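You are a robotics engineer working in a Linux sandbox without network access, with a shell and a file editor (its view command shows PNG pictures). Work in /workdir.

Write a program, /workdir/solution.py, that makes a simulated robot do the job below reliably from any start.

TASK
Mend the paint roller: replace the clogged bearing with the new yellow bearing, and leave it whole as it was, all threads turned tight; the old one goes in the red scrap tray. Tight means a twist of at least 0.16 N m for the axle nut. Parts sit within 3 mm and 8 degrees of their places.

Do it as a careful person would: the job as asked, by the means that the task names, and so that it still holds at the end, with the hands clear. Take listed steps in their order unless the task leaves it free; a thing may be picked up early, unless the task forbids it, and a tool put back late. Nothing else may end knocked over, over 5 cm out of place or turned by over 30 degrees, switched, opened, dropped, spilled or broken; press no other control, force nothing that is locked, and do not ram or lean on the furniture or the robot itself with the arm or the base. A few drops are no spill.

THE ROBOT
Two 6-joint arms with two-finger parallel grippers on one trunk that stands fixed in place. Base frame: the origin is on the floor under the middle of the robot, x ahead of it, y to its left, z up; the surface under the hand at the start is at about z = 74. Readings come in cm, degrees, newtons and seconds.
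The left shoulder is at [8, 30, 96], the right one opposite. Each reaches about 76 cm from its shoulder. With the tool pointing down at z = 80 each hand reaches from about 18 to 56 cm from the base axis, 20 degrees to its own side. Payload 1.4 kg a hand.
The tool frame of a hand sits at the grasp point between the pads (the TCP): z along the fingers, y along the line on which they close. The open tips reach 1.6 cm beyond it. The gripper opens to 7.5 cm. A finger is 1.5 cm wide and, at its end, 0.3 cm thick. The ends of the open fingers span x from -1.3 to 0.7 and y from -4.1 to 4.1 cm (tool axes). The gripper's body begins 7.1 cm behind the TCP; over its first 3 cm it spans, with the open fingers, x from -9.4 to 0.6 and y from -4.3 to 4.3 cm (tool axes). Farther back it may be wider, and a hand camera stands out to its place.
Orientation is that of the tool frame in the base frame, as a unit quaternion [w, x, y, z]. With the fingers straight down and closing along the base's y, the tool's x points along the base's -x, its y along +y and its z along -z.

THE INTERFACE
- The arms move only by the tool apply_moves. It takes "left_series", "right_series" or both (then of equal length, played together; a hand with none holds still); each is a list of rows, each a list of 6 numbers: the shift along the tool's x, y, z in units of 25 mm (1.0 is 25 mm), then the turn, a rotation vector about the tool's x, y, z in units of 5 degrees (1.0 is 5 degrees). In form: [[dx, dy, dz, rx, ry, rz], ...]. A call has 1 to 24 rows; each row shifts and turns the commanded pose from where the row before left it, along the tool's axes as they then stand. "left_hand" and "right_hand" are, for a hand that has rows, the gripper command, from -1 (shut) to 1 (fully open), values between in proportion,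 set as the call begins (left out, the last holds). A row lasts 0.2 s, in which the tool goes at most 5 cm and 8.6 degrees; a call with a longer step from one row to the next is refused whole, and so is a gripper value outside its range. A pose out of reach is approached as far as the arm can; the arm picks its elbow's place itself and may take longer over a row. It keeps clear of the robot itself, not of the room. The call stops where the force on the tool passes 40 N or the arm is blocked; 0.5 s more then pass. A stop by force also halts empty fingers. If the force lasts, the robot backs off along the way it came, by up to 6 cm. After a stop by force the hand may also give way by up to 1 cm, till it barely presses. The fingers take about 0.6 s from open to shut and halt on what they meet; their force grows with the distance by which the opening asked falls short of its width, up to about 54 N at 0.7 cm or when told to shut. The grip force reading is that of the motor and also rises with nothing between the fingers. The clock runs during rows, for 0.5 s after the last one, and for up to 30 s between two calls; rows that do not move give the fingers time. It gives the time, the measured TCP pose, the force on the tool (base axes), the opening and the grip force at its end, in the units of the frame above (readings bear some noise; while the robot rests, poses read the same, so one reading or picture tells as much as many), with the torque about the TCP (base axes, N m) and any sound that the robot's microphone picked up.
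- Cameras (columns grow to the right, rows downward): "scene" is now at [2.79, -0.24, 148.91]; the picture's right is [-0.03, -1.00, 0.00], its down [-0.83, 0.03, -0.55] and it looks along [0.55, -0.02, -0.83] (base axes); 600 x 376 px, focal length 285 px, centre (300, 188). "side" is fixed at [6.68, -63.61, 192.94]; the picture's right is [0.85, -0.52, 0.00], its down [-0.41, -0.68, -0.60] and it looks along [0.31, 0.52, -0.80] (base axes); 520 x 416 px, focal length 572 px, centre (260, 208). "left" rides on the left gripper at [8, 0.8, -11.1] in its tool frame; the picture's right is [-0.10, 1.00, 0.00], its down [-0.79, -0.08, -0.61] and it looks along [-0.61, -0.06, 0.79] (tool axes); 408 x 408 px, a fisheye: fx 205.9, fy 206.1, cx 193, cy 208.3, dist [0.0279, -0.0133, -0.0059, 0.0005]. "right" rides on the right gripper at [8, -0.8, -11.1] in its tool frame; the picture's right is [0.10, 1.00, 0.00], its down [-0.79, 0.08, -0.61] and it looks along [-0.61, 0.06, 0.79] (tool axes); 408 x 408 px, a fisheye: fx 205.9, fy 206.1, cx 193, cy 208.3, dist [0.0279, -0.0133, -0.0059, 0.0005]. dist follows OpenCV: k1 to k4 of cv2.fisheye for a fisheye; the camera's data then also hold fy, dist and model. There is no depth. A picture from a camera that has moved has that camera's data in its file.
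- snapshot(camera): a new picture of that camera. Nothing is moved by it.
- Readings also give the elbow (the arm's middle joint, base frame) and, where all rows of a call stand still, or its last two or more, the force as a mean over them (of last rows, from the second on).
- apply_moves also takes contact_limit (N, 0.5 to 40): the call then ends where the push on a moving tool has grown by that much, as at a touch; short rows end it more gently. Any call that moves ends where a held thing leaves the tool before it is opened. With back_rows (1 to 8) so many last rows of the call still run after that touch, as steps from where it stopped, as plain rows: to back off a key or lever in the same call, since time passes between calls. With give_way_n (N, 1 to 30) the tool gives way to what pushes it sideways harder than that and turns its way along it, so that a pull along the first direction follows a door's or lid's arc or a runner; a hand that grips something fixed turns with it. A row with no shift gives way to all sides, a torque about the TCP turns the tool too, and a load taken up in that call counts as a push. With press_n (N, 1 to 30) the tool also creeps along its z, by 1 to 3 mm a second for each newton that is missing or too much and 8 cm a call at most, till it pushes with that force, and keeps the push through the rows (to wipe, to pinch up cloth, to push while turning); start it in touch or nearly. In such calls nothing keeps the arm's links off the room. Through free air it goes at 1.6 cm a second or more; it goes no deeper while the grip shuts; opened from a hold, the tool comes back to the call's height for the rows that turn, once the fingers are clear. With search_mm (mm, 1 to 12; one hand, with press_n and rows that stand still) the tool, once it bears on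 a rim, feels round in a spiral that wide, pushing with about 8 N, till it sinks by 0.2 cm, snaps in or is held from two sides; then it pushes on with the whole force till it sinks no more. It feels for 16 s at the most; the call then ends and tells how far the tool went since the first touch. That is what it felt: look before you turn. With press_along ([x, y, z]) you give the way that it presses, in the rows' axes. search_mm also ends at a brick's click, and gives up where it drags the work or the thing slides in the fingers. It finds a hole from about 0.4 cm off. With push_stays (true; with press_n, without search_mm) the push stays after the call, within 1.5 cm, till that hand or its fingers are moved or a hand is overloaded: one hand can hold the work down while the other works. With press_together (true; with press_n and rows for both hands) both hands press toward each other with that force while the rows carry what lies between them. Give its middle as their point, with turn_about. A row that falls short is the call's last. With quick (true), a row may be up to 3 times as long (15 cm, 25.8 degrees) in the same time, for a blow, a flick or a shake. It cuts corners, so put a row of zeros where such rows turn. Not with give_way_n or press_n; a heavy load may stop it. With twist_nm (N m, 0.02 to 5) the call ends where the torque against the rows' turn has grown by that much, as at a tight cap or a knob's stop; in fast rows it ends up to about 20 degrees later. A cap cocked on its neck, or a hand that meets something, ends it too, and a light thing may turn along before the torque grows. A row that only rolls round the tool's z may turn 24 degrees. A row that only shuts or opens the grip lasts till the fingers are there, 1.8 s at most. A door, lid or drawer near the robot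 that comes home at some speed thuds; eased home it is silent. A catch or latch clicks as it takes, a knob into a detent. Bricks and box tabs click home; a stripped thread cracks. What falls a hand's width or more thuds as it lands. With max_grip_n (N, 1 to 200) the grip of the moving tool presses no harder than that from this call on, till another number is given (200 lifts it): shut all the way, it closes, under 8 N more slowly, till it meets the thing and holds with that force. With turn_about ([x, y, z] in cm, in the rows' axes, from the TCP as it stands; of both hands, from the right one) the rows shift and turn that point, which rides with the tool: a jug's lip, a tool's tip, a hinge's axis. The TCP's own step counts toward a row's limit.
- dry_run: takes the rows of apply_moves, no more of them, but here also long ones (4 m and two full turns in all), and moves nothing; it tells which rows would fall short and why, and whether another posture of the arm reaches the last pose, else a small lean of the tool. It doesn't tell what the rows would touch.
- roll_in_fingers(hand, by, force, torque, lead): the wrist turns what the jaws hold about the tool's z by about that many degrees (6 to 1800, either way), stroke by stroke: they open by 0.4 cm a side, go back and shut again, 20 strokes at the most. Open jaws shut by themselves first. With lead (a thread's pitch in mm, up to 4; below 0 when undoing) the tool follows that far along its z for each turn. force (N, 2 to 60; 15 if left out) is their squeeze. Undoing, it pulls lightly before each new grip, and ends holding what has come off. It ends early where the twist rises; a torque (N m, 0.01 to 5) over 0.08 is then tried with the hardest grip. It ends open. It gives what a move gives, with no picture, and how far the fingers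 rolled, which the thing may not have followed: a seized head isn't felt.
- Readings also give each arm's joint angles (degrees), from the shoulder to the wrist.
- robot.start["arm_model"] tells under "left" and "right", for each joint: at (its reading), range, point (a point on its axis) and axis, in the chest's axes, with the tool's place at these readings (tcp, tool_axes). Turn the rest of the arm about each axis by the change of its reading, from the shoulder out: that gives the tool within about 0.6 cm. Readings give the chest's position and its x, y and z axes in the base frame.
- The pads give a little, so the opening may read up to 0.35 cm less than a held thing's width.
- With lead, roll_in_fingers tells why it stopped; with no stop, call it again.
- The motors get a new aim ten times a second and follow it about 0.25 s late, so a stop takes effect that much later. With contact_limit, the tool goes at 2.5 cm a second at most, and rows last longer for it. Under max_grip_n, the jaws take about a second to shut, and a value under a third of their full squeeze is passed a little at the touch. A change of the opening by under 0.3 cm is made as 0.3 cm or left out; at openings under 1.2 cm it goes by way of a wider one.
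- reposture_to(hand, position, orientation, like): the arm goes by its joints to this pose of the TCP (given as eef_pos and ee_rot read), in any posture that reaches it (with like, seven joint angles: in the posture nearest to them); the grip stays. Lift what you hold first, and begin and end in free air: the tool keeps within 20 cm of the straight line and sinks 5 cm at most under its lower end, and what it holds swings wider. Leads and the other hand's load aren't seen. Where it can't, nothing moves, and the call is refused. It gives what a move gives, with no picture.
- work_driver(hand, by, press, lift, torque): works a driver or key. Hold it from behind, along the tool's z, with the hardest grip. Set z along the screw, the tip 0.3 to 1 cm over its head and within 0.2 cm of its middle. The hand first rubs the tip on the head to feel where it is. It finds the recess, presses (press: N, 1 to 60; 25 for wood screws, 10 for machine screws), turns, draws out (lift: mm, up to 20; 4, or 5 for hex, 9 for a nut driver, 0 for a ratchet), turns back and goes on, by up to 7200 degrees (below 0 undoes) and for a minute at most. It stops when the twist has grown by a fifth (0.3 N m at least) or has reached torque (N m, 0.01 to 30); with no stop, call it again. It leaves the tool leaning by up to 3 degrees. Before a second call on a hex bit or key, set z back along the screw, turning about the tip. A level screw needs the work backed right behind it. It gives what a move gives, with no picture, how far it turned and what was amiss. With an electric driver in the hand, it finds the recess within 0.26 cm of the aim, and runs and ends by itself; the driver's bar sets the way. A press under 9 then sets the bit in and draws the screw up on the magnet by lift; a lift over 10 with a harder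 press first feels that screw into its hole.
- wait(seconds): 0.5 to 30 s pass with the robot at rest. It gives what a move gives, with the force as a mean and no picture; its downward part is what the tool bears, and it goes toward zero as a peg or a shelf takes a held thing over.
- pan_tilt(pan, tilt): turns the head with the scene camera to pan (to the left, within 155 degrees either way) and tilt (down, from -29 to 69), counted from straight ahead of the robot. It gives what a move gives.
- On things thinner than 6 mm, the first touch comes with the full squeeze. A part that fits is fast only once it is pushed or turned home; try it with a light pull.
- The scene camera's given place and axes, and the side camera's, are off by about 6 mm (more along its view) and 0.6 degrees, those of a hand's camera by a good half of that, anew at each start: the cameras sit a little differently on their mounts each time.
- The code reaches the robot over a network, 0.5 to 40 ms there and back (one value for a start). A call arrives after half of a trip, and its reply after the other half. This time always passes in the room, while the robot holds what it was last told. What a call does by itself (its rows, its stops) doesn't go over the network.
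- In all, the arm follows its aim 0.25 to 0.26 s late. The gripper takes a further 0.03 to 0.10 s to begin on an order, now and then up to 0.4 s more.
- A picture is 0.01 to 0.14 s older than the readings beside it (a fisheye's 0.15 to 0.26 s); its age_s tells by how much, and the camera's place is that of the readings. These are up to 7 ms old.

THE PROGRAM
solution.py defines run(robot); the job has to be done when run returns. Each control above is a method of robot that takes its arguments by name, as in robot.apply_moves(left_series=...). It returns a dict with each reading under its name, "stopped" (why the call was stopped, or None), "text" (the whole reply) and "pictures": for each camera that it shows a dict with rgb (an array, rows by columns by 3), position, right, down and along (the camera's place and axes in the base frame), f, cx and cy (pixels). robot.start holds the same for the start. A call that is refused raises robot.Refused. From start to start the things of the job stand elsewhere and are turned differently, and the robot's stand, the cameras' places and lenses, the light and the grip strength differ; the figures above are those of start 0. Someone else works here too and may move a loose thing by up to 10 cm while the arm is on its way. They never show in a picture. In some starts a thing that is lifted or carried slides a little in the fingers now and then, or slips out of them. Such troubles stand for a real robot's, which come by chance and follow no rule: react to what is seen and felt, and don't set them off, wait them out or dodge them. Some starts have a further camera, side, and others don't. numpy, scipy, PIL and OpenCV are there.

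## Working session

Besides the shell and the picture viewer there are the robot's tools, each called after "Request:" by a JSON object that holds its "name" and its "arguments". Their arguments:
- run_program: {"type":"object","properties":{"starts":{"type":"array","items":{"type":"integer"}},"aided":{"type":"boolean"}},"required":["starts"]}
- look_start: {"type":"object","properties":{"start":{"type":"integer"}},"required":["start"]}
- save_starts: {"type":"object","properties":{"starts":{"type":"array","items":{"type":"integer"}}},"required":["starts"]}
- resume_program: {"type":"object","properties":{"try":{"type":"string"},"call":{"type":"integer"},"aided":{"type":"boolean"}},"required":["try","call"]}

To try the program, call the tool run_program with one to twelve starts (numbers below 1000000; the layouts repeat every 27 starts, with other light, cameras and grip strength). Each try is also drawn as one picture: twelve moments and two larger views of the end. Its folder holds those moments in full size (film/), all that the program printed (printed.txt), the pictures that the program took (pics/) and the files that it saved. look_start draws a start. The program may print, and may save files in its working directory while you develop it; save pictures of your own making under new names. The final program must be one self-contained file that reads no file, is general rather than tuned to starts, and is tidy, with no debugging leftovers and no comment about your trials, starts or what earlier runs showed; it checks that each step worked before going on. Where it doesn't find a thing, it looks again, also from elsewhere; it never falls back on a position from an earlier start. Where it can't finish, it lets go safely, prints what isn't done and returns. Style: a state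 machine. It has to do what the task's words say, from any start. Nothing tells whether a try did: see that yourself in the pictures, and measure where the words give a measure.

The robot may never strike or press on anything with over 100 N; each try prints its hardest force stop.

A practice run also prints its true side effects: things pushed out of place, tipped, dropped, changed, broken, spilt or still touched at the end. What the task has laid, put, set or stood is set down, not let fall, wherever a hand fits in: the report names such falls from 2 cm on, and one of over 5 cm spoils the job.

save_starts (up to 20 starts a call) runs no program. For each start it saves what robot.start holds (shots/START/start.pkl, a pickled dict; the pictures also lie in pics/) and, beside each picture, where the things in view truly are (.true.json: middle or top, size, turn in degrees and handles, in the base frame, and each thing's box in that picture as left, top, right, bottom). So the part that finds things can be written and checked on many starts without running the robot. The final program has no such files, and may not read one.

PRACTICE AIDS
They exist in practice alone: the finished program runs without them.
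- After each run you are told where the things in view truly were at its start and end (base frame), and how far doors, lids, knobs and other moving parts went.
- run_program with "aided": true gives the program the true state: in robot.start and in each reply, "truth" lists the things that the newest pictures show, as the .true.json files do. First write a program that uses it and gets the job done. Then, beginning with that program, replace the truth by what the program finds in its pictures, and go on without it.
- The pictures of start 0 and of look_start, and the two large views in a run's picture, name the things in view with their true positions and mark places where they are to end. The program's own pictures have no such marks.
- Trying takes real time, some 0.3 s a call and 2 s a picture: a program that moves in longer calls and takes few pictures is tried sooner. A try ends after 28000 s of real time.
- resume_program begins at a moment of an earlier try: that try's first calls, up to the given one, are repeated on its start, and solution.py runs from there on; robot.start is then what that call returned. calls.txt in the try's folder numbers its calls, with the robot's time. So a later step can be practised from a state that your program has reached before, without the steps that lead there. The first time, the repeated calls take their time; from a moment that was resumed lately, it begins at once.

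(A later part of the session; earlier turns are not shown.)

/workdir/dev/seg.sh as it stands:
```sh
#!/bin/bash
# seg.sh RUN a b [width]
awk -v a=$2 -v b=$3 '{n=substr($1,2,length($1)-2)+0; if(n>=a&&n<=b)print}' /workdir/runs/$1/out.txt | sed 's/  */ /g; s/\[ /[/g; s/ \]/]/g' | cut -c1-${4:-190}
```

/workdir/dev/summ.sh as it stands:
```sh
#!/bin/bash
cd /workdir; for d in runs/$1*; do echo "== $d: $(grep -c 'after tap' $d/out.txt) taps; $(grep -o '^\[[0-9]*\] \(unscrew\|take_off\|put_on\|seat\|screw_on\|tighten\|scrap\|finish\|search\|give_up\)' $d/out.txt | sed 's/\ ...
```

```bash
cd /workdir && cat src/d_arm.py
```

```text
# ---------------------------------------------------------------- an arm

SHELF = (-7.2, -42.5, 85.0), (16.2, 42.5, 89.5)        # what the arms stand on, in the base frame


class Trouble(Exception):
    """A step did not work; the state machine decides how to go on."""


class Stopped(Trouble):
    """The robot ended a move early."""


def fewest_steps(J, error, scatter=0.1):
    """The joint steps that best undo an error, given that each joint that moves adds its scatter."""
    best, least = np.zeros(6), np.inf
    for choice in range(1, 64):
        used = (choice >> np.arange(6)) & 1
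        A = J * used
        step = np.linalg.solve(A.T @ A + np.eye(6), A.T @ error)
        cost = ((error - A @ step) ** 2).sum() + (A ** 2).sum(0) @ (scatter + 0.2 * abs(step)) ** 2
        if cost < least:
            best, least = step, cost
    return best


class Link:
    """The robot, with its newest readings."""

    def __init__(self, robot):
        self.robot, self.reply = robot, robot.start

    def call(self, name, **arguments):
        try:
            reply = getattr(self.robot, name)(**arguments)
        except self.robot.Refused as refusal:
            raise Trouble(f"{name} was refused: {refusal}")
        if "left_eef_pos" in reply:
            self.reply = reply
        return reply

    def view(self, camera):
        return View(self.call("snapshot", camera=camera)["pictures"][camera])


class Arm:
    """Moves a hand to true poses in the work frame.

    A Kalman filter, fed by the hand camera's views of the board, learns how the readings differ from the truth.
    Its state: joint offsets, the joints' momentary play, the board's pose, the camera's mount, a momentary shift,
    and the place of the roller's base plate, which can creep on the board.
    """
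    OFFSETS, PLAY, BOARD, MOUNT, SHIFT, PLATE = (slice(*s) for s in ((0, 6), (6, 12), (12, 18), (18, 24), (24, 27), (27, 30)))
    SPREAD = np.array([1.0, 1.2, 1.5, 2.5, 3.0, 2.0] + [0.2, 0.12, 0.15, 0.25, 0.25, 0.3]
                      + [0.9, 0.9, 0.5, 0.2, 0.2, 0.7] + [0.04] * 3 + [0.25] * 3 + [0.05] * 3 + [0.03, 0.03, 0.1])
    PASSING = np.r_[6:12, 24:27]
    FRICTION = np.array([0.25, 0.85, 0.7, 0.6, 0.5, 0.5])      # about the degrees by which a joint trails its command
    STIFFNESS = np.array([1.4, 1.4, 1.4, 0.17, 0.17, 0.17])    # about the N m that it exerts for each degree more

    def __init__(self, link, side):
        self.link, self.side = link, side
        self.kinematics = Kinematics(link.robot.start, side)
        self.home = self.command = self.aim = self.read_joints()
        self.sent = self.kinematics.pose(self.command)
        self.trail = np.array([-self.FRICTION, self.FRICTION])
        self.given_mounts = [self.read_pose().inv @ View(link.robot.start["pictures"][side]).pose]
        self.mount = self.given_mounts[0]
        self.board, self.opening = Pose(), 7.5
        self.forget()

    # -- readings

    def reading(self, name):
        return self.link.reply[f"{self.side}_{name}"]

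    def read_pose(self):
        w, x, y, z = self.reading("ee_rot")
        return Pose(self.reading("eef_pos"), Rotation.from_quat([x, y, z, w]).as_matrix())

    def read_joints(self):
        """The joint angles, sharpened by the tool's place, which is read more finely."""
        q = np.array(self.reading("joint angles"))[REAL_JOINTS]
        pose, points, axes = self.kinematics.chain(q)
        J = np.vstack([np.radians(np.cross(axes, pose.p - points)).T * 8, axes.T])
        error = pose.step_to(self.read_pose()) * [8, 8, 8, 1, 1, 1]
        return q + np.linalg.solve(J.T @ J + np.eye(6), J.T @ error)

    @property
    def width(self):
        return self.reading("width")

    @property
    def shoulder(self):
        return self.board.inv(self.kinematics.points[0])

    def body(self, board):
        """Solids, in the axes of `board`, round this arm's links and round the shelf that it stands on."""
        tool, joints, _ = self.kinematics.chain(self.read_joints())
        ends = board.inv(np.vstack([joints[0] - 3 * UP, joints[1:4], tool((-3, 0, -12)), tool((-1, 0, 1.6))]))
        solids = [Box(board.inv, *SHELF)]
        for a, b, radius in zip(ends, ends[1:], (5, 4, 4, 5, 7)):
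            axes = turn(unit(np.cross(UP, b - a)) * angle_between(UP, b - a))
            solids.append(Cylinder(Pose(a, axes), radius, -2, np.linalg.norm(b - a) + 2))
        return solids

    # -- from readings to the truth and back

    def camera_at(self, q, state):
        flange = self.kinematics.pose(q + state[self.OFFSETS] + state[self.PLAY])
        tool = (self.board.nudged(state[self.BOARD]).inv @ flange).shifted(state[self.SHIFT])
        return tool @ self.mount.nudged(state[self.MOUNT])

    def tool_at(self, q):
        return self.camera_at(q, self.state) @ self.true_mount.inv

    @property
    def true_mount(self):
        return self.mount.nudged(self.state[self.MOUNT])

    @property
    def pose(self):
        return self.tool_at(self.read_joints())

    @property
    def plate(self):
        x, y, heading = self.state[self.PLATE]
        return upright(x, y, 0, heading)

    def joints_for(self, pose, seed=None):
        """The joint readings at which the tool truly has that pose, and the margin there (negative: out of reach).

        A wrist that would have to bend down a little too far lets the tool lean outward instead.
        """
        error = self.state[self.OFFSETS] + self.state[self.PLAY]
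        goal = self.board.nudged(self.state[self.BOARD]) @ pose.shifted(-self.state[self.SHIFT])
        q, reached = self.kinematics.solve(goal, (self.aim if seed is None else seed) + error)
        for _ in range(3):
            excess = q[3] - error[3] + 2.6 - self.kinematics.limits[3, 1]
            if not reached or not 0.1 < excess < 9:
                break
            goal = goal.nudged(np.r_[0, 0, 0, -0.37 * excess * self.kinematics.chain(q)[2][3]])
            q, reached = self.kinematics.solve(goal, q)
        return q - error, self.kinematics.margin(q - error) if reached else -90.0

    # -- looking

    def forget(self):
        self.state, self.covariance = np.zeros(30), np.diag(self.SPREAD ** 2)
        self.seen_from = self.command

    def calibrate_mount(self):
        mount, share = fit_mount(self.link.view(self.side), self.given_mounts[0], self.width)
        if share > 0.6:
            self.mount = mount
        return share > 0.6

    def take_view(self, solids):
        """Takes a picture, corrects the filter by it, and returns it with the camera's pose in the work frame."""
        self.link.call("wait", seconds=0.5)
        view = self.link.view(self.side)
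        self.given_mounts.append(self.read_pose().inv @ view.pose)
        first = self.given_mounts[0]
        given = first.nudged(np.median([first.step_to(m) for m in self.given_mounts[:25]], axis=0))
        q = self.kinematics.solve(view.pose @ given.inv, self.read_joints())[0]
        self.age(q)
        guess, plate = self.camera_at(q, self.state), self.state[self.PLATE]

        def seen(state):
            return np.r_[guess.step_to(self.camera_at(q, state)), state[self.PLATE] - plate]

        H = derivative(lambda d: seen(self.state + d), 30)
        spread = H @ self.covariance @ H.T
        view.free = hand_mask(view, self.true_mount, self.width)
        step, information, view.agreement = fit_camera(view, guess, plate, spread, solids)
        if view.agreement > 0.5:
            gain = self.covariance @ H.T @ np.linalg.inv(spread)
            after = np.linalg.inv(np.linalg.inv(spread) + information)
            self.covariance = self.covariance - gain @ (spread - after) @ gain.T
            for _ in range(2):
                self.state = self.state + gain @ (step - seen(self.state))
        view.pose = self.camera_at(q, self.state)
        view.tool = view.pose @ self.true_mount.inv
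        return view

    def age(self, q):
        """Forgets the play the more, the farther the arm has gone since the last picture."""
        keep, noise = np.ones(30), np.zeros(30)
        keep[self.PASSING] = 0.9 * np.exp(-np.abs(q - self.seen_from).max() / 20)
        noise[self.PLATE] = 1.0
        self.seen_from = q
        self.state = self.state * keep
        self.covariance = self.covariance * np.outer(keep, keep) + np.diag((1 - keep ** 2 + noise ** 2) * self.SPREAD ** 2)

    # -- moving

    def play(self, commands, rest=0, **options):
        """Sends joint-space commands as rows, then `rest` rows that stand still.

        The robot takes rows to 0.1 mm and 0.01 degrees, so they are rounded here, where the rounding can be made up for.
        """
        commands = list(commands)
        commands += [commands[-1] if commands else self.command] * rest
        commands = self.in_rows(commands)
        for first in range(0, len(commands), 24):
            rows, sent = [], self.sent
            for q in commands[first:first + 24]:
                step = sent.inv @ self.kinematics.pose(q)
                shift, rotation = step.p.round(2), turn_of(step.R).round(2)
                rows.append([*(shift / 2.5).tolist(), *(rotation / 5).tolist()])
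                sent = sent @ Pose(shift, turn(rotation))
            reply = self.link.call("apply_moves", **{f"{self.side}_series": rows}, **options)
            self.command, self.sent = q, sent
            if reply["stopped"]:
                self.command = self.aim = self.read_joints()
                self.sent = self.kinematics.pose(self.command)
                raise Stopped(f"the {self.side} arm was stopped: {reply['stopped']}")

    def in_rows(self, commands):
        """The commands, with those split that ask more than a row can do."""
        rows, last = [], self.command
        for q in commands:
            step = self.kinematics.pose(last).step_to(self.kinematics.pose(q))
            count = int(max(np.linalg.norm(step[:3]) / 4.8, np.linalg.norm(step[3:]) / 8.45)) + 1
            rows += list(np.linspace(last, q, count + 1)[1:])
            last = q
        return rows

    def trail_range(self, share):
        """That share of the range within which the joints trail their commands."""
        middle, half = self.trail.mean(0), (self.trail[1] - self.trail[0]) / 2
        return middle - share * half, middle + share * half

    def learn_trail(self, last_way):
        """Notes how far the joints that have just gone some way through free air trail their commands."""
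        moved = np.array([last_way < -1.0, last_way > 1.0])
        self.trail += 0.25 * moved * (self.command - self.read_joints() - self.trail)
        self.trail[1] = np.maximum(self.trail[1], self.trail[0] + 0.5 * self.FRICTION)

    def follow(self, path, rest=1, **options):
        """Goes through joint readings, one a row, leading each joint by most of its friction."""
        lead, commands = self.command - self.aim, []
        for q in path:
            lead = np.clip(lead + 3 * (q - self.aim), *self.trail_range(0.85))
            commands.append(q + lead)
            self.aim = q
        self.play(commands, rest, **options)

    def move(self, *poses, speed=2.0, rest=1, **options):
        """Goes through true poses along straight lines, by `speed` cm a row at the most."""
        here, path = self.tool_at(self.aim), [self.aim]
        for pose in poses:
            way = here.step_to(pose)
            count = int(max(np.linalg.norm(way[:3]) / speed, np.linalg.norm(way[3:]) / min(8.0, 3 * speed))) + 1
            for k in range(1, count + 1):
                q, margin = self.joints_for(here.nudged(way * k / count), path[-1])
                if margin < 0:
                    raise Trouble(f"a pose is out of the {self.side} arm's reach")
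                path.append(q)
            here = pose
        self.follow(path[1:], rest, **options)

    def settle(self, pose, within=0.05, height=0.1, tip=Pose(), tries=12):
        """Brings the tool, or a `tip` that rides on it, to a pose by the readings; returns the error that is left.

        The joints stick and slip, so they are nudged by short pulses from the middle of their friction's range.
        """
        scale = 1 / np.array([within, within, height] + [0.7 + 4 * within] * 3)
        middle, half = self.trail.mean(0), (self.trail[1] - self.trail[0]) / 2
        pose, boost = self.tool_at(self.joints_for(pose @ tip.inv)[0]) @ tip, np.ones(6)
        for _ in range(tries):
            q = self.read_joints()
            here = self.tool_at(q) @ tip
            error = here.step_to(pose) * scale
            if max(np.hypot(*error[:2]), abs(error[2]), np.linalg.norm(error[3:])) < 1:
                break
            step = fewest_steps(derivative(lambda d: here.step_to(self.tool_at(q + d) @ tip) * scale, 6), error)
            far = abs(step) > 0.5
            pulse = np.sign(step) * half * boost + np.where(far, 1.0, 2.3) * step
            rows = [far * pulse] * (2 * far.any()) + [pulse, far * step]
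            self.play([q + middle + row for row in rows])
            stuck = (self.read_joints() - q) * np.sign(step) < 0.3 * abs(step)
            boost = np.where(stuck, np.minimum(boost + 0.25, 2.0), 1.0)
        self.aim = self.read_joints()
        return (self.pose @ tip).step_to(pose)

    def set_opening(self, width, **options):
        self.opening = width
        self.play([], 3, **{f"{self.side}_hand": float(np.clip(width / 3.75 - 1, -1, 1))}, **options)
```

```bash
cd /workdir && dev/summ.sh 035 14
```

```text
== runs/035_start40: 16 taps; 25sea 28uns 211tak 243tak 279tak 315put 379sea 416put 759sea 783put 819sea 848put 901scr 1057tig 1092scr 1177fin 
[1057] STOPPED stopped in row 21 (right hand): the held thing left the tool; the commanded pose is now the measured one
== runs/035_start41: 6 taps; 24sea 27uns 210tak 242tak 288tak 321put 357sea 370put 433sea 447put 521sea 547put 586scr 745tig 772scr 839fin 
[745] STOPPED stopped in row 24 (left hand): the held thing left the tool; the commanded pose is now the measured one
== runs/035_start42: 0 taps; 24sea 27uns 201tak 235tak 338sea 406sea 458sea 510sea 565sea 565tak 578sea 578tak 591sea 640sea 640tak 647sea 647tak 654sea 654tak 661sea 661tak 668sea 668tak 668giv 
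[316] Trouble: the fingers get no good hold of the sleeve.
[391] Trouble: the clogged bearing is nowhere in sight.
[443] Trouble: the clogged bearing is nowhere in sight.
[495] Trouble: the clogged bearing is nowhere in sight.
[547] Trouble: the clogged bearing is nowhere in sight.
[565] Trouble: the left hand cannot get at the clogged bearing.
[578] Trouble: the left hand cannot get at the clogged bearing.
[628] Trouble: the clogged bearing is nowhere in sight.
[640] Trouble: the left hand cannot get at the clogged bearing.
[647] Trouble: the left hand cannot get at the clogged bearing.
[654] Trouble: the left hand cannot get at the clogged bearing.
[661] Trouble: the left hand cannot get at the clogged bearing.
[668] Trouble: the left hand cannot get at the clogged bearing.
[670] Not done: the new bearing is not on the axle; the sleeve is not on the axle; the end bearing is not on the axle; the nut is 
== runs/035_start43: 5 taps; 25sea 28uns 222tak 256tak 298tak 331put 392sea 408put 451sea 466put 499sea 537put 571scr 727tig 748scr 807fin 
== runs/035_start44: 4 taps; 25sea 28uns 180tak 211tak 249tak 280put 317sea 342put 380sea 393put 420sea 438put 471scr 597tig 624scr 679sea 726sea 773sea 820sea 867sea 914sea 961sea 1008sea 1055sea 1102sea 1149sea 1196sea 1233giv 
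[597] STOPPED stopped in row 24 (left hand): the held thing left the tool; the commanded pose is now the measured one
[668] Trouble: the clogged bearing is not where it was.
[716] Trouble: the clogged bearing is nowhere in sight.
[763] Trouble: the clogged bearing is nowhere in sight.
[768] SOUND heard: thud
[810] Trouble: the clogged bearing is nowhere in sight.
[857] Trouble: the clogged bearing is nowhere in sight.
[904] Trouble: the clogged bearing is nowhere in sight.
[951] Trouble: the clogged bearing is nowhere in sight.
[998] Trouble: the clogged bearing is nowhere in sight.
[1045] Trouble: the clogged bearing is nowhere in sight.
[1092] Trouble: the clogged bearing is nowhere in sight.
[1139] Trouble: the clogged bearing is nowhere in sight.
[1186] Trouble: the clogged bearing is nowhere in sight.
== runs/035_start45: 4 taps; 25sea 28uns 188tak 219tak 260tak 295put 337sea 352put 396sea 412put 448sea 467put 507scr 646tig 673scr 733fin 
== runs/035_start46: 4 taps; 25sea 28uns 203tak 253tak 290tak 322put 362sea 385put 436sea 452put 488sea 526put 576scr 692tig 711scr 750sea 756scr 803fin 
[739] Trouble: the clogged bearing is not where it was.
== runs/035_start48: 4 taps; 24sea 27uns 214tak 245tak 284tak 317put 328sea 331put 446sea 459put 498sea 511put 555sea 567put 624scr 748tig 773scr 832fin 
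[321] Trouble: the new bearing is not where it was.
== runs/035_start50: 19 taps; 24sea 27uns 247tak 278tak 318tak 351put 406sea 418put 472sea 486put 518sea 542put 585sea 588put 972scr 1007sea 1010put 1035sea 1035put 1048sea 1048put 1065sea 1065put 1082sea 1082put 1095sea 1095put 1108sea 1108put 1121sea 1121put 1134sea 1134put 1147sea 1147put 1160sea 1160put 1165giv 
[566] STOPPED stopped in row 7 (left hand): the held thing left the tool; the commanded pose is now the measured one
[566] Trouble: the left arm was stopped: stopped in row 7 (left hand): the held thing left the tool; the commanded pose is now the
[988] Trouble: the fingers missed the nut.
[1026] STOPPED stopped in row 4 (left hand): the held thing left the tool; the commanded pose is now the measured one
[1026] Trouble: the left arm was stopped: stopped in row 4 (left hand): the held thing left the tool; the commanded pose is now th
[1040] Trouble: the nut is not where it was.
[1057] Trouble: the nut is not between the fingers.
[1074] Trouble: the nut is not between the fingers.
[1087] Trouble: the nut is not where it was.
[1100] Trouble: the nut is not where it was.
[1113] Trouble: the nut is not where it was.
[1126] Trouble: the nut is not where it was.
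[1139] Trouble: the nut is not where it was.
[1152] Trouble: the nut is not where it was.
== runs/035_start57: 32 taps; 25sea 28uns 224tak 259tak 297tak 330put 342sea 342put 353sea 353put 364sea 364put 375sea 375put 386sea 386put 397sea 397put 408sea 408put 419sea 419put 430sea 430put 1005sea 1005put 1045sea 1071put 1121sea 1140put 1177sea 1198put 1262scr 1403tig 1430scr 1495fin 
[336] Trouble: the new bearing is not where it was.
[347] Trouble: the new bearing is not where it was.
[358] Trouble: the new bearing is not where it was.
[369] Trouble: the new bearing is not where it was.
[380] Trouble: the new bearing is not where it was.
[391] Trouble: the new bearing is not where it was.
[402] Trouble: the new bearing is not where it was.
[413] Trouble: the new bearing is not where it was.
[424] Trouble: the new bearing is not where it was.
[985] Trouble: the new bearing does not go on.
[1403] STOPPED stopped in row 7 (left hand): the held thing left the tool; the commanded pose is now the measured one
[1471] STOPPED stopped in row 1 (right hand): the held thing left the tool; the commanded pose is now the measured one
== runs/035_start66: 65 taps; 25sea 28uns 194tak 241tak 282tak 330put 1748sea 1748put 2101sea 2137put 2311sea 2335put 2348sea 2351put 3109sea 3121put 3595scr 3634sea 3711sea 3771sea 3831sea 3891sea 3951sea 4011sea 4071sea 4131sea 4191sea 4232giv 
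[413] STOPPED stopped in row 3 (right hand): the held thing left the tool; the commanded pose is now the measured one
[1714] Trouble: the new bearing does not go on.
[2340] Trouble: the end bearing is not where it was.
[3599] SOUND heard: thud
[3600] SOUND heard: thud, thud
[3615] Trouble: the fingers missed the nut.
[3692] Trouble: the nut is nowhere in sight.
[3752] Trouble: the nut is nowhere in sight.
[3812] Trouble: the nut is nowhere in sight.
[3872] Trouble: the nut is nowhere in sight.
[3932] Trouble: the nut is nowhere in sight.
[3992] Trouble: the nut is nowhere in sight.
[4052] Trouble: the nut is nowhere in sight.
[4112] Trouble: the nut is nowhere in sight.
== runs/035_start67: 8 taps; 25sea 28uns 217tak 253tak 294tak 327put 398sea 421put 483sea 501put 584sea 606put 772scr 945tig 972scr 1042sea 1109sea 1115scr 1128sea 1134scr 1147sea 1153scr 1166sea 1172scr 1185sea 1191scr 1204sea 1210scr 1223sea 1229scr 1242sea 1248scr 1261sea 1311sea 1361sea 1367scr 1371giv 
[945] STOPPED stopped in row 24 (right hand): the held thing left the tool; the commanded pose is now the measured one
[1032] Trouble: the clogged bearing does not stand where it was set down.
[1099] Trouble: the clogged bearing is nowhere in sight.
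[1119] Trouble: the right hand cannot get at the clogged bearing.
[1138] Trouble: the right hand cannot get at the clogged bearing.
[1157] Trouble: the right hand cannot get at the clogged bearing.
[1176] Trouble: the right hand cannot get at the clogged bearing.
[1195] Trouble: the right hand cannot get at the clogged bearing.
[1214] Trouble: the right hand cannot get at the clogged bearing.
[1233] Trouble: the right hand cannot get at the clogged bearing.
[1252] Trouble: the right hand cannot get at the clogged bearing.
[1301] Trouble: the clogged bearing is nowhere in sight.
[1351] Trouble: the clogged bearing is nowhere in sight.
[1371] Trouble: the right hand cannot get at the clogged bearing.
```

```bash
cd /workdir && cat src/c_parts.py && cat dev/lib.py && cat dev/harness.py
```

```text
# ---------------------------------------------------------------- the roller's parts

AXLE_TOP, HUB_TOP = 15.25, 4.7
ABOVE_AXLE = AXLE_TOP + 1.5
TRAY, TRAY_HEIGHT, TRAY_FLOOR = (-5.0, 5.0, -5.0, 5.0), 2.2, 0.4
SEARCHED = (-20.0, 26.0, -69.0, 17.0)      # the board and the table round it
PAD = np.array([0.05, 0.0, 1.15])      # where the pads pinch a part, in the tool frame
CORE = np.array([0.0, 0.17, 0.0])      # where the core lies in the sleeve while their walls are pinched together


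def soft(x):
    return np.clip(0.5 + x, 0, 1)


def tints(view):
    """Each pixel's greenness, blueness and brightness: logarithms, counted from those of the board's wood."""
    if view.tints is None:
        r, g, b = np.moveaxis(np.log(blur(view.rgb, 0.7) + 10), 2, 0)
        tint = np.stack([g - r, b - (r + g) / 2, (r + g + b) / 3], -1)
        x, y = np.meshgrid(np.arange(-7, 25), np.arange(-44, -5))
        spots = np.c_[x.ravel(), y.ravel(), np.zeros(x.size)]
        wood = view.look_up(tint, view.project(spots[view.sees(spots, [])]))
        view.tints = tint - (np.median(wood, axis=0) if len(wood) > 20 else (-0.24, -0.5, 4.75))
    return np.moveaxis(view.tints, 2, 0)


def golden(green, blue, light):
    return np.maximum(soft((-0.22 - blue) / 0.25), soft((light - 0.35) / 0.2) * soft((0.15 - blue) / 0.1)) * soft((green + 0.25) / 0.15)


def red(green, blue, light):
    return soft((-0.4 - green) / 0.2)


def black(green, blue, light):
    return soft((blue - 0.2) / 0.2) * soft((-0.3 - light) / 0.5)


def cream(green, blue, light):
    return soft((blue - 0.13) / 0.12) * soft((light + 0.35) / 0.4) * soft((0.46 - blue) / 0.14)


def grey(green, blue, light):
    return soft((blue - 0.13) / 0.12) * soft((light + 0.55) / 0.4)


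class Part:
    """A stack of cylinders (radius, from, to) about a bore; its pose is that of the middle of its underside.

    seat: its height on the axle; pinch: the pads' height on it; width: the opening that is read on it;
    lean: the hand's lean there; wall: for a tube that is pinched by its wall, how far that is from its middle.
    """

    def __init__(self, name, pieces, bore, colour, seat, pinch, width, lean, wall=0.0):
        self.name, self.pieces, self.bore, self.colour = name, pieces, bore, colour
        self.seat, self.pinch, self.width, self.lean, self.wall = seat, pinch, width, lean, wall
        self.radius, self.height = max(p[0] for p in pieces), max(p[2] for p in pieces)
        self.opening = width + (1.0 if wall else 2.1)
        self.slack = 0.12 if wall else 0.06            # how closely it has to be aimed
        self.pose = None

    def solids(self, pose=None):
        return [Cylinder(pose or self.pose, *piece) for piece in self.pieces]

    def grip(self, lean=None):
        """Its pose in the tool frame when it is taken as planned."""
        lean = self.lean if lean is None else lean
        ahead = 0.012 * (lean - self.lean) if self.wall else 0.0       # keeps a slanting finger's middle in the bore
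        return Pose((ahead, self.wall, self.pinch) - tool_axes(0, lean) @ PAD, tool_axes(0, lean)).inv

    def edges(self, eye):
        """Its silhouette and the rim of its bore in its own frame: points, tangents and outward directions."""
        edges = []
        for radius, low, high in self.pieces:
            ring = circle(int(20 + 14 * radius))
            for z, up in ((low, -UP), (high, UP)):
                edges.append(np.hstack([radius * ring + z * UP, np.cross(UP, ring), ring + up]))
            if np.hypot(*eye[:2]) > radius:
                for side in (-1, 1):
                    angle = np.arctan2(eye[1], eye[0]) + side * np.arccos(radius / np.hypot(*eye[:2]))
                    out = np.array([np.cos(angle), np.sin(angle), 0])
                    line = line_points(radius * out + low * UP, radius * out + high * UP, int((high - low) / 0.3) + 1)
                    edges.append(np.hstack([line, np.tile(np.r_[UP, out], (len(line), 1))]))
        edges = np.vstack(edges)
        for solid in self.solids(Pose()):
            edges = edges[~solid.hides(edges[:, :3], eye, 9.0)]
        if not -0.5 < eye[2] < self.height + 0.5:
            ring = circle(int(10 + 14 * self.bore))
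            rim = self.bore * ring + (self.height if eye[2] > 0 else 0) * UP
            edges = np.vstack([edges, np.hstack([rim, np.cross(UP, ring), -ring])])
        return edges[:, :3], edges[:, 3:6], edges[:, 6:]

    def fit(self, view, guess, spread, solids=(), pivot=0.0):
        """Its pose in a picture, the share of its outline that agrees, and how well its colour does.

        The guess has that spread along its own axes, and about its x and y at the height `pivot`.
        """
        def pose_at(step):
            return guess @ Pose(step[:3] + pivot * UP, turn([step[3], step[4], 0])) @ Pose(-pivot * UP)

        def outline(step):
            pose = pose_at(step)
            points, tangents, outward = self.edges(pose.inv(view.pose.p))
            seen = view.sees(pose(points), solids)
            normals = view.normals(points, tangents, outward, pose.inv @ view.pose)[seen]
            return lambda s: view.project(pose_at(s)(points[seen])) + s[5] * normals, normals

        likeness = self.colour(*tints(view))
        colours = blur(view.rgb, 0.6)
        step, _, agreement = fit_outline(view, outline, np.diag(np.r_[spread, 0.25] ** 2), likeness, colours, 7, 3.0,
                                         ((3, 1.2), (2, 0.6), (2, 0.4), (2, 0.4)))
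        pixels_at, normals = outline(step)
        colour = view.look_up(likeness, pixels_at(step) - 2.5 * normals).mean() if len(normals) else 0.0
        return pose_at(step), agreement, colour

    def likely_places(self, view, solids):
        """Where a picture shows the part's colour in a patch of its size."""
        likeness, grid = self.colour(*tints(view)), level_grid(SEARCHED, 0.5)
        maps = [level_map(view, likeness, grid + z * UP, solids) for z in np.linspace(0.5, self.height - 1, 4)]
        around = disc(self.radius + 2.5, 0.5) & ~disc(self.radius + 1.0, 0.5)
        level = np.mean(maps, axis=0)
        return peaks(mean_over(level, disc(self.radius, 0.5)) - mean_over(level, around), grid, 4, 0.25)


def disc(radius, spacing):
    return np.linalg.norm(level_grid((-7, 7, -7, 7), spacing), axis=-1) <= radius


def peaks(score, grid, count, least):
    """The places of a map's highest peaks."""
    top = (score >= cv2.dilate(score, np.ones((9, 9), np.uint8))) & (score > least)
    return grid[top][np.argsort(-score[top])[:count]]


def level_map(view, image, grid, solids):
    """An image's values at the points of a grid; zero where they are hidden."""
    seen = view.sees(grid.reshape(-1, 3), solids).reshape(grid.shape[:2])
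    return view.look_up(image, view.project(grid)) * seen


def find_tray(view, solids):
    """The scrap tray's pose in a picture, or None."""
    redness, grid = red(*tints(view)), level_grid(SEARCHED, 0.5, TRAY_HEIGHT / 2)
    score = mean_over(level_map(view, redness, grid, solids), disc(TRAY[1], 0.5))
    for place in peaks(score, grid, 2, 0.5):
        def pose_at(step):
            return upright(*place[:2] + step[:2], 0, step[2])

        def outline(step):
            pose = pose_at(step)
            points, outward = slab_edges(TRAY, (0, TRAY_HEIGHT), 0.5, pose.inv(view.pose.p))
            seen = view.sees(pose(points), solids)
            normals = view.normals(points, np.cross(outward, UP), outward, pose.inv @ view.pose)[seen]
            return lambda s: view.project(pose_at(s)(points[seen])) + (s[3] - 0.7) * normals, normals

        step, _, agreement = fit_outline(view, outline, np.diag([1.0, 1.0, 400.0, 0.25]), redness, blur(view.rgb, 0.6), 7, 3.0)
        if agreement > 0.45:
            return pose_at(step)


def circle(count):
    angles = np.arange(count) * 2 * np.pi / count
    return np.c_[np.cos(angles), np.sin(angles), np.zeros(count)]


def roller_parts():
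    """The sleeve counts as one part with the core inside it: the fingers pinch both their walls."""
    bearing = ((2.3, 0, 0.5), (1.25, 0.5, 1.7))
    return (Part("clogged bearing", bearing, 0.45, grey, 3.0, 1.2, 2.4, -12),
            Part("new bearing", bearing, 0.45, golden, 3.0, 1.2, 2.4, -12),
            Part("sleeve", ((2.8, 0.3, 9.6), (2.5, 0, 9.9)), 1.92, cream, 3.5, 9.55, 1.3, 20, wall=2.1),
            Part("end bearing", ((1.25, 0, 0.6), (2.31, 0.6, 1.1)), 0.44, black, 12.9, 1.07, 4.42, 10),
            Part("nut", ((0.75, 0, 0.5), (1.31, 0.5, 1.5)), 0.4, golden, 14.0, 0.92, 2.55, 10))


def frame_solids(plate):
    """The roller's frame: axle, wire, handle and base plate."""
    along = plate @ Pose(HANDLE_HEIGHT * UP, turn([0, 90, 0]))
    return [Cylinder(plate, 0.38, 0, AXLE_TOP), Cylinder(plate @ Pose((5.5, 0, 0)), 0.6, 0, 9.8), Cylinder(along, 1.8, 7, 20)]


def tray_walls(tray):
    return [Box(tray @ upright(0, 0, 0, heading), (TRAY[1] - 0.3, TRAY[2], 0), (TRAY[1], TRAY[3], TRAY_HEIGHT))
            for heading in (0, 90, 180, 270)]
import sys,pickle,glob,json
for f in sorted(glob.glob('/workdir/src/*.py')): exec(open(f).read())
from PIL import Image, ImageDraw
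np.set_printoptions(precision=2, suppress=True, linewidth=220)
def load(run):
    d=glob.glob(f'/workdir/runs/{run}*')[0]; return pickle.load(open(d+'/log.pkl','rb'))
def looks(L):
    out=[]; pic=None
    for x in L['log']:
        if x[0]=='call' and x[1]=='snapshot': pic=x
        if x[0]=='look':
            v=View(pic[3]['pictures'][x[1]]); v.read=v.pose; m=x[2]; v.pose=Pose(*m['pose']); v.tool=Pose(*m['tool']); v.n=m['n']; v.width=m['width']; v.agreement=m['agree']; v.side=x[1]
            v.truth=pic[3].get('truth',[]); v.mount=v.tool.inv@v.pose; v.free=hand_mask(v,v.mount,v.width); v.meta=m; out.append(v)
    return out
def true_board(start):
    T={t['name']:t for t in start['truth']}; b=T['roller work board']; R=turn([0,0,b['yaw']+90])
    return Pose(np.r_[b['centre'][:2],74.9]+R@[-9,26,0],R)
def rect(v,origin,ex,ey,half=3.2,res=.02,grid=.5):
    t=np.arange(-half,half+1e-6,res); P=np.array(origin,float)+t[None,:,None]*np.array(ex)+t[::-1,None,None]*np.array(ey)
    px=v.project(P).astype(np.float32); im=cv2.remap(v.rgb,px[...,0],px[...,1],cv2.INTER_CUBIC).clip(0,255).astype(np.uint8)
    n=len(t)
    if grid:
        for g in np.arange(-int(half/grid),int(half/grid)+1)*grid:
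            k=int(round((g+half)/res)); w=3 if abs(g-round(g))>.01 else 6
            im[n//2-w:n//2+w,k]=(0,255,0); im[k,n//2-w:n//2+w]=(0,255,0)
    return im
def plan(v,c,**k): return rect(v,c,(1,0,0),(0,1,0),**k)
def elev(v,c,**k):
    d=np.array(c)-v.pose.p; d[2]=0; d=unit(d); return rect(v,c,np.cross(d,UP),UP,**k)
def tile(ims,cols,path='/tmp/m.png',labels=None):
    h=max(i.shape[0] for i in ims); w=max(i.shape[1] for i in ims); W=np.zeros((h*((len(ims)+cols-1)//cols),w*min(cols,len(ims)),3),np.uint8)
    for k,i in enumerate(ims):
        i=np.ascontiguousarray(i).clip(0,255).astype(np.uint8)
        if labels: cv2.putText(i,str(labels[k]),(3,12),0,.4,(0,255,0))
        W[(k//cols)*h:(k//cols)*h+i.shape[0],(k%cols)*w:(k%cols)*w+i.shape[1]]=i
    Image.fromarray(W).save(path)
NAMES={'nut':'axle nut','end bearing':'black end','sleeve':'sleeve','core':'core','clogged bearing':'clogged','new bearing':'new yellow'}
def truths(v,B,parts):
    """true poses (upright approximations; tilt reported) of parts in a view"""
    out={}
    for p in parts:
        for t in v.truth:
            if NAMES[p.name] in t['name'] and 'centre' in t: out[p.name]=(Pose(B.inv(t['centre'])-p.height/2*UP),t['tilt'])
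    return out
def runs(pat): return sorted(d.split('/')[-1] for d in glob.glob(f'/workdir/runs/{pat}') if glob.glob(d+'/log.pkl'))
def load(run):
    d=(glob.glob(f'/workdir/runs/{run}') or glob.glob(f'/workdir/runs/{run}*'))[0]; return pickle.load(open(d+'/log.pkl','rb'))
def overlay(v,scale=1.3,parts=True):
    im=cv2.resize(v.rgb.clip(0,255).astype(np.uint8),None,fx=scale,fy=scale,interpolation=cv2.INTER_CUBIC)
    def dots(P,c):
        P=P[v.sees(P,[])]
        for x,y in (v.project(P)+.5)*scale-.5: cv2.circle(im,(int(round(x)),int(round(y))),0 if scale<1.6 else 1,c,-1)
    dots(slab_edges(BOARD,BOARD_EDGE_Z,.7,v.pose.p)[0],(255,0,255)); dots(slab_edges(PLATE,PLATE_EDGE_Z,.4,v.pose.p)[0],(0,255,255))
    if parts:
        for p in roller_parts():
            if p.name in v.meta['parts']:
                g=Pose(*v.meta['parts'][p.name]); dots(g(p.edges(g.inv(v.pose.p))[0][::2]),(0,255,0))
    return im

# ---- dev harness
import pickle, time, traceback, builtins, functools
np.set_printoptions(precision=2, suppress=True, linewidth=220)
LOG=[]; DEV={'truth':[],'B':None,'n':0,'depth':0}
_out=open('out.txt','w')
def print(*a,**k): builtins.print(f"[{DEV['n']}]",*a,**k,file=_out,flush=True)
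def pexc(): print(traceback.format_exc())
_call=Link.call
def _logged(self,name,**k):
    r=_call(self,name,**k); DEV['n']+=1; LOG.append(('call',name,k,r))
    if name=='snapshot': DEV['truth']=r.get('truth',[])
    if r.get('stopped'): print('STOPPED',r['stopped'])
    for l in r.get('text','').split('\n'):
        if 'sound' in l.lower() or 'heard' in l.lower(): print('SOUND',l)
    return r
Link.call=_logged
_look=Arm.take_view
def _look2(self,*a,**k):
    v=_look(self,*a,**k)
    parts={p.name:(p.pose.p.copy(),p.pose.R.copy()) for p in self.bench.parts if p.pose is not None}
    LOG.append(('look',self.side,dict(pose=(v.pose.p,v.pose.R),tool=(v.tool.p,v.tool.R),agree=v.agreement,width=self.width,state=self.state.copy(),n=DEV['n'],parts=parts,held=self.held and self.held.name),None))
    if v.agreement<0.6: print('   low board agreement',round(v.agreement,2))
    return v
Arm.take_view=_look2
NAMES={'nut':'axle nut','end bearing':'black end','sleeve':'sleeve','core':'core','clogged bearing':'clogged','new bearing':'new yellow'}
def true_of(part):
    for t in DEV['truth']:
        if NAMES[part.name] in t['name'] and 'centre' in t: return DEV['B'].inv(t['centre']),t['tilt'],t['foot_top_z'][0]-74.9
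_fit=Part.fit
def _fit2(self,view,guess,*a,**k):
    r=_fit(self,view,guess,*a,**k); t=true_of(self) if DEV['B'] else None
    c=r[0]((0,0,self.height/2))
    print('     fit',self.name,r[0].p,'tilt %.1f'%angle_between(r[0].R[:,2],UP),'moved',r[0].p-guess.p,'agree %.2f col %.2f'%r[1:3],*(('| err',c-t[0],'tilt',t[1],'foot %.1f'%t[2]) if t else ()))
    return r
Part.fit=_fit2
def trace(cls,*names):
    for name in names:
        def wrap(f,name=name):
            @functools.wraps(f)
            def g(self,*a,**k):
                print(' '*DEV['depth']+name,*[x.name if isinstance(x,Part) else x.p if isinstance(x,Pose) else x.side if isinstance(x,Arm) else x for x in a])
                DEV['depth']+=1
                try: return f(self,*a,**k)
                finally: DEV['depth']-=1
            return g
        if hasattr(cls,name): setattr(cls,name,wrap(getattr(cls,name)))
def after(cls,*names):
    for name in names:
        def wrap(f,name=name):
            def g(self,*a,**k):
                r=f(self,*a,**k); show(self if isinstance(self,Arm) else self.hand,'    after '+name); return r
            return g
        if hasattr(cls,name): setattr(cls,name,wrap(getattr(cls,name)))
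def true_board(start):
    T={t['name']:t for t in start['truth']}; b=T['roller work board']; R=turn([0,0,b['yaw']+90])
    return Pose(np.r_[b['centre'][:2],74.9]+R@[-9,26,0],R)
def show(a,tag=''):
    p=a.pose@a.grip if a.held else a.pose; print(tag,'part' if a.held else 'tcp',p.p,'lag',(a.command-a.read_joints()).round(1),'F',a.reading('wrist_force'),'T',a.reading('ft_torque'),'w',a.width,a.reading('finger_force'))
def devsave(robot): pickle.dump({'start':robot.start,'log':LOG},open('log.pkl','wb'))
trace(Job,'survey','search','recover','fetch','locate_tray','unscrew','take_off','set_aside','inspect','give_up','seat','put_on','slip_over','screw_on','tighten','scrap','finish')
trace(Hand,'press','calibrate','park','approach','set_down','let_go','align','travel')
after(Hand,'shut','carry','tap'); after(Job,'turn_wrist','nut_is_free')
def result(cls,*names):
    for name in names:
        def wrap(f,name=name):
            def g(self,*a,**k):
                r=f(self,*a,**k); print('    =',name,np.round(r,2) if isinstance(r,(float,np.ndarray)) else r); return r
            return g
        setattr(cls,name,wrap(getattr(cls,name)))
result(Hand,'approach','tap'); result(Job,'measure_nut','tray_is_there','seen_on_axle','slip_over')
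_fin=Job.finish
def _fin2(self):
    r=_fin(self)
    if DEV['B']:
        self.link.call('pan_tilt',pan=0,tilt=55); self.link.view('scene'); truth_line(self)
        for t in DEV['truth']:
            if 'frame' in t['name'] or 'core' in t['name'] or 'tray' in t['name']: print('   TRUE',t['name'],DEV['B'].inv(t['centre']))
    return r
Job.finish=_fin2
_settle=Arm.settle
def _settle2(self,pose,*a,**k):
    n=DEV['n']; e0=(self.pose@(a[2] if len(a)>2 else Pose())).step_to(pose); e=_settle(self,pose,*a,**k); print('      settle',DEV['n']-n,'calls',e0[:3],'->',e[:3],'%.1f deg'%np.linalg.norm(e[3:])); return e
Arm.settle=_settle2
_ft=find_tray
def find_tray(*a):
    r=_ft(*a); t=[t for t in DEV['truth'] if t['name']=='red scrap tray']
    print('   tray',r and (r.p,turn_of(r.R)[2].round(1)),t and DEV['B'].inv(t[0]['centre'])); return r
_cal=Hand.calibrate
def _cal2(self,*a):
    _cal(self,*a); print('   state',self.state[:6],'mount',self.given_mounts[0].step_to(self.true_mount))
Hand.calibrate=_cal2
def truth_line(self):
    for p in self.bench.parts:
        t=true_of(p)
        if t: print('   TRUE',p.name,t[0],'tilt',t[1],'foot %.1f'%t[2],'| believed',p.pose and p.pose.p)
_rec=Job.recover
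def _rec2(self):
    if DEV['B']: self.link.view('scene'); truth_line(self)
    return _rec(self)
Job.recover=_rec2
def run(robot):
    try:
        if 'truth' in robot.start: DEV['B']=true_board(robot.start)
        Job(robot).run()
    except Exception: pexc()
    finally: devsave(robot)
```

```bash
cd /workdir && dev/seg.sh 035_start42 235 340 170
```

```text
[235] low board agreement 0.48
[235] fit end bearing [4.93 -16.13 0.06] tilt 0.1 moved [0.23 -0.2 0.06] agree 0.88 col 0.82 | err [0.43 -0.13 0.11] tilt 0 foot 0.0
[235] take_off
[235] approach sleeve None 0.0
[236] travel [0.12 2.13 18.35]
[241] fit sleeve [0.07 0.09 3.51] tilt 0.2 moved [0.19 0.18 0.01] agree 0.13 col 0.44 | err [0.18 2. 0.06] tilt 0 foot 3.5
[245] fit sleeve [-0.3 -0.05 3.52] tilt 0.3 moved [-0.14 0.06 0.02] agree 0.21 col 0.43 | err [-0.2 1.83 0.07] tilt 0 foot 3.5
[245] settle 0 calls [0.01 0. -0.] -> [0.01 0. -0.] 0.3 deg
[254] settle 8 calls [-0.45 -0.02 -0.77] -> [-0.64 -0.24 -0.75] 1.6 deg
[254] = approach False
[254] let_go sleeve [-0.16 -0.11 3.5]
[256] approach sleeve None 0.0
[257] travel [-0.04 2.02 18.35]
[260] fit sleeve [-0.36 -0.02 3.48] tilt 0.0 moved [-0.17 0.11 -0.02] agree 0.20 col 0.48 | err [-0.26 1.88 0.03] tilt 0 foot 3.5
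[264] fit sleeve [-0.35 -0.11 3.52] tilt 0.2 moved [-0.14 0.03 0.02] agree 0.17 col 0.45 | err [-0.23 1.78 0.07] tilt 0 foot 3.5
[265] settle 1 calls [0.03 0.14 0.02] -> [0.06 0.01 0.04] 0.5 deg
[274] settle 8 calls [-0.35 -0.05 -0.79] -> [-0.61 -0.39 -0.73] 2.0 deg
[274] = approach False
[274] let_go sleeve [-0.21 -0.14 3.5]
[276] approach sleeve None 0.0
[277] travel [-0.09 1.98 18.35]
[280] fit sleeve [-0.46 -0.04 3.5] tilt 0.2 moved [-0.22 0.13 0.] agree 0.17 col 0.48 | err [-0.36 1.85 0.05] tilt 0 foot 3.5
[284] fit sleeve [-0.12 -0.48 3.55] tilt 0.2 moved [0.13 -0.29 0.05] agree 0.14 col 0.48 | err [-0. 1.41 0.1] tilt 0 foot 3.5
[284] settle 0 calls [-0.01 -0.06 0.13] -> [-0.01 -0.06 0.13] 0.5 deg
[293] settle 8 calls [-0.07 -0.03 -0.23] -> [-0.09 -0.1 -0.22] 0.2 deg
[293] = approach True
[295] after shut tcp [-0.06 2.08 14.35] lag [-0. -0.1 -0.1 -0.1 0.2 -0.1] F [4.2, -0.9, 0.3] T [0.01, 0.02, 0.0] w 0.0 13.9
[295] let_go sleeve [-0.25 -0.19 3.5]
[297] approach sleeve None -0.2
[298] travel [-0.12 1.94 18.35]
[301] fit sleeve [-0.35 -0.04 3.51] tilt 0.2 moved [-0.08 0.17 0.01] agree 0.15 col 0.47 | err [-0.33 1.96 0.06] tilt 0 foot 3.5
[305] fit sleeve [-0.11 -0.47 3.53] tilt 0.2 moved [0.18 -0.24 0.03] agree 0.15 col 0.48 | err [-0.09 1.51 0.08] tilt 0 foot 3.5
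[305] settle 0 calls [0.01 -0.03 0.07] -> [0.01 -0.03 0.07] 0.2 deg
[314] settle 8 calls [-0.58 0.05 -1.04] -> [-0.82 -0.38 -0.95] 2.7 deg
[314] = approach False
[314] let_go sleeve [-0.29 -0.23 3.5]
[316] Trouble: the fingers get no good hold of the sleeve.
[317] TRUE clogged bearing [-0.3 -2. 3.8] tilt 0 foot 3.0 | believed [0. 0. 3.]
[317] TRUE new bearing [-3.2 -16.5 0.8] tilt 0 foot 0.0 | believed [-3.19 -16.5 0.]
[317] TRUE sleeve [0. -2.1 8.4] tilt 0 foot 3.5 | believed [-0.29 -0.23 3.5]
[317] TRUE end bearing [4.5 -16. 0.5] tilt 0 foot 0.0 | believed [4.93 -16.13 0.]
[317] TRUE nut [-5.2 -10. 0.7] tilt 0 foot 0.0 | believed [-5.2 -9.84 0.]
[317] recover
[317] inspect
[317] park
[317] travel [-1.95 0.43 21.25]
[320] fit sleeve [-0.21 -0.32 3.52] tilt 0.3 moved [0.11 -0.06 0.02] agree 0.15 col 0.48 | err [-0.19 1.76 0.07] tilt 0 foot 3.5
[320] fit sleeve [-0.73 -0.09 4.69] tilt 0.1 moved [-0.42 0.18 -0.01] agree 0.20 col 0.46 | err [-0.73 2.02 1.24] tilt 0 foot 3.5
[320] travel [-1.95 0.43 21.25]
[323] fit sleeve [-0.6 -0.01 3.49] tilt 0.4 moved [-0.29 0.31 -0.01] agree 0.15 col 0.54 | err [-0.61 2.12 0.04] tilt 0 foot 3.5
[323] fit sleeve [-0.29 -0.35 4.7] tilt 0.0 moved [0.02 -0.04 0.] agree 0.17 col 0.49 | err [-0.29 1.75 1.25] tilt 0 foot 3.5
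[323] travel [-1.95 0.43 21.25]
[326] fit sleeve [-0.63 -0.66 3.51] tilt 0.4 moved [-0.29 -0.31 0.01] agree 0.37 col 0.56 | err [-0.65 1.42 0.06] tilt 0 foot 3.5
[326] fit sleeve [-0.61 -0.71 4.73] tilt 0.5 moved [-0.28 -0.36 0.03] agree 0.38 col 0.67 | err [-0.64 1.36 1.28] tilt 0 foot 3.5
[326] = seen_on_axle False
[326] park
[326] travel [-1.95 0.43 21.25]
[329] fit clogged bearing [-0.38 -0.47 3.] tilt 0.0 moved [-0.03 -0.06 -0.] agree 0.03 col 0.68 | err [-0.08 1.53 0.05] tilt 0 foot 3.0
[329] travel [-1.95 0.43 21.25]
[332] fit clogged bearing [-0.16 -0.92 3.] tilt 0.0 moved [0.18 -0.41 0.] agree 0.07 col 1.00 | err [0.14 1.08 0.05] tilt 0 foot 3.0
[332] travel [-1.95 0.43 21.25]
[335] fit clogged bearing [-0.4 -0.65 3.] tilt 0.0 moved [-0.03 -0.1 0.] agree 0.20 col 0.67 | err [-0.1 1.35 0.05] tilt 0 foot 3.0
[335] = seen_on_axle False
[335] travel [-4.95 -9.13 21.25]
[338] fit new bearing [-3.16 -16.5 -0.01] tilt 0.1 moved [0.03 0.01 -0.01] agree 0.89 col 1.00 | err [0.04 0. 0.04] tilt 0 foot 0.0
[338] fit end bearing [4.41 -15.91 -0.01] tilt 0.1 moved [-0.52 0.22 -0.01] agree 1.00 col 1.00 | err [-0.09 0.09 0.04] tilt 0 foot 0.0
[338] fit nut [-5.13 -9.92 -0.01] tilt 0.0 moved [0.07 -0.08 -0.01] agree 0.73 col 1.00 | err [0.07 0.08 0.04] tilt 0 foot 0.0
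[338] search
[338] park
[338] travel [-4.95 -9.13 21.25]
```

```bash
cd /workdir && dev/seg.sh 035_start42 20 235 170 | grep -v "settle\|turn_wrist" | awk 'NR<8 || /fit|low|nut_is/ || NR>100' | cut -c1-160 | tail -60
```

```text
[21] travel [-1.95 0.43 21.25]
[24] state [0.66 -0.73 0.31 -1.18 0.42 0.97] mount [-0.08 0.08 -0.06 -0.6 -0.13 0.21]
[24] search
[24] park
[24] travel [-4.95 -9.13 21.25]
[27] fit new bearing [-3.19 -16.5 -0.01] tilt 0.1 moved [0.31 -0. -0.01] agree 0.87 col 1.00 | err [0.01 -0. 0.04] tilt 0 foot 0.0
[27] fit new bearing [-14.86 -60.91 -0.89] tilt 0.0 moved [0.64 -0.91 0.01] agree 0.31 col 0.23 | err [-11.66 -44.41 -0.84] tilt 0 foot 0.0
[31] fit nut [-0.11 0.06 14.] tilt 0.0 moved [-0.09 0.03 -0.] agree 0.86 col 1.00 | err [-0.12 0.06 -0.05] tilt 0 foot 14.0
[35] fit nut [-0.12 0.04 14.] tilt 0.0 moved [-0.09 0.01 -0.] agree 0.89 col 0.81 | err [-0.12 0.04 -0.05] tilt 0 foot 14.0
[68] fit end bearing [-0.07 0.05 12.91] tilt 0.0 moved [-0.06 0.01 0.01] agree 0.94 col 0.91 | err [-0.07 0.05 0.06] tilt 0 foot 12.9
[68] fit nut [-0.07 0.06 14.2] tilt 0.0 moved [-0.01 0.01 -0.05] agree 1.00 col 1.00 | err [-0.07 0.06 -0.05] tilt 0 foot 14.3
[68] fit nut [-0.08 0.04 14.21] tilt 0.0 moved [-0.07 0.01 -0.01] agree 1.00 col 1.00 | err [-0.08 0.04 -0.04] tilt 0 foot 14.3
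[98] fit end bearing [-0.05 0.06 12.91] tilt 0.0 moved [-0.05 0.02 0.01] agree 0.97 col 0.93 | err [-0.05 0.06 0.06] tilt 0 foot 12.9
[98] fit nut [-0.05 0.08 14.39] tilt 0.0 moved [-0. 0.01 -0.08] agree 1.00 col 1.00 | err [-0.05 0.08 -0.06] tilt 0 foot 14.5
[98] fit nut [-0.07 0.06 14.42] tilt 0.0 moved [-0.07 0.01 -0.01] agree 1.00 col 1.00 | err [-0.07 0.06 -0.03] tilt 0 foot 14.5
[128] fit end bearing [-0.05 0.05 12.9] tilt 0.1 moved [-0.06 0.01 0.] agree 1.00 col 0.87 | err [-0.05 0.05 0.05] tilt 0 foot 12.9
[128] fit nut [-0.06 0.06 14.62] tilt 0.0 moved [-0. 0.01 -0.07] agree 0.97 col 1.00 | err [-0.06 0.06 -0.03] tilt 0 foot 14.7
[128] fit nut [-0.07 0.05 14.64] tilt 0.0 moved [-0.07 0.01 -0.01] agree 0.95 col 1.00 | err [-0.07 0.05 -0.01] tilt 0 foot 14.7
[158] fit end bearing [-0.04 0.01 12.9] tilt 0.0 moved [-0.04 0.01 0.] agree 0.95 col 0.92 | err [-0.04 0.11 0.05] tilt 0 foot 12.9
[158] fit nut [-0.04 0.01 14.75] tilt 0.0 moved [0.01 0. -0.15] agree 0.97 col 1.00 | err [-0.04 0.11 -0.1] tilt 0 foot 14.8
[158] fit nut [-0.06 -0.03 14.8] tilt 0.0 moved [-0.06 -0.03 -0.02] agree 0.97 col 1.00 | err [-0.06 0.07 -0.05] tilt 0 foot 14.8
[185] fit nut [-0.03 -0.03 14.9] tilt 0.0 moved [0.03 0.01 -0.01] agree 0.89 col 1.00 | err [-0.03 0.07 0.05] tilt 1 foot 14.9
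[186] after nut_is_free part [-0.08 -0.05 15.3] lag [-0.5 -0.7 -0.9 0.6 0.7 0.4] F [-0.3, -0.3, -2.3] T [-0.11, -0.05, -0.1] w 2.48 45.9
[189] fit nut [0.06 -0.07 16.49] tilt 0.1 moved [0.02 0.02 -0.01] agree 0.95 col 0.99 | err [-0.04 0.03 -0.06] tilt 1 foot 16.5
[193] fit nut [-5.31 -9.7 2.33] tilt 1.0 moved [0.01 0.01 -0.01] agree 0.84 col 0.98 | err [0. 0.09 -0.02] tilt 1 foot 2.3
[197] fit nut [-5.16 -9.84 -0.04] tilt 0.4 moved [0.01 -0. -0.01] agree 0.92 col 0.92 | err [0.05 0.05 -0.09] tilt 1 foot 0.0
[201] fit nut [-5.2 -9.84 -0.01] tilt 0.0 moved [-0.04 0. -0.01] agree 0.86 col 0.96 | err [-0. 0.06 0.04] tilt 0 foot 0.0
[206] fit end bearing [-0.17 -0.02 12.88] tilt 0.2 moved [-0.11 0.03 -0.02] agree 0.81 col 1.00 | err [-0.17 0.08 0.03] tilt 0 foot 12.9
[210] fit end bearing [-0.17 -0.04 12.87] tilt 0.3 moved [-0.11 0.03 -0.03] agree 0.74 col 0.98 | err [-0.16 0.06 0.02] tilt 0 foot 12.9
[219] fit end bearing [-0.08 -0.05 12.89] tilt 0.2 moved [0.09 -0.02 -0.01] agree 0.90 col 0.97 | err [-0.18 0.05 -0.06] tilt 0 foot 12.9
[222] fit end bearing [-0.14 -0.05 16.44] tilt 0.5 moved [-0.03 -0. 0.02] agree 1.00 col 0.88 | err [-0.23 0.05 -0.01] tilt 0 foot 16.4
[227] low board agreement 0.41
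[227] fit end bearing [4.81 -16.24 2.55] tilt 0.7 moved [0.03 -0.03 -0.01] agree 0.42 col 0.39 | err [0.22 -0.24 0.4] tilt 9 foot 1.6
[227] fit end bearing [4.65 -16.13 2.5] tilt 8.9 moved [-0.13 0.08 -0.06] agree 1.00 col 0.73 | err [0.12 -0.17 0.35] tilt 9 foot 1.6
[231] low board agreement 0.4
[231] fit end bearing [4.7 -15.93 0.3] tilt 0.4 moved [-0.01 0.01 0.02] agree 1.00 col 0.69 | err [0.2 0.06 0.25] tilt 1 foot 0.0
[235] low board agreement 0.48
[235] fit end bearing [4.93 -16.13 0.06] tilt 0.1 moved [0.23 -0.2 0.06] agree 0.88 col 0.82 | err [0.43 -0.13 0.11] tilt 0 foot 0.0
```

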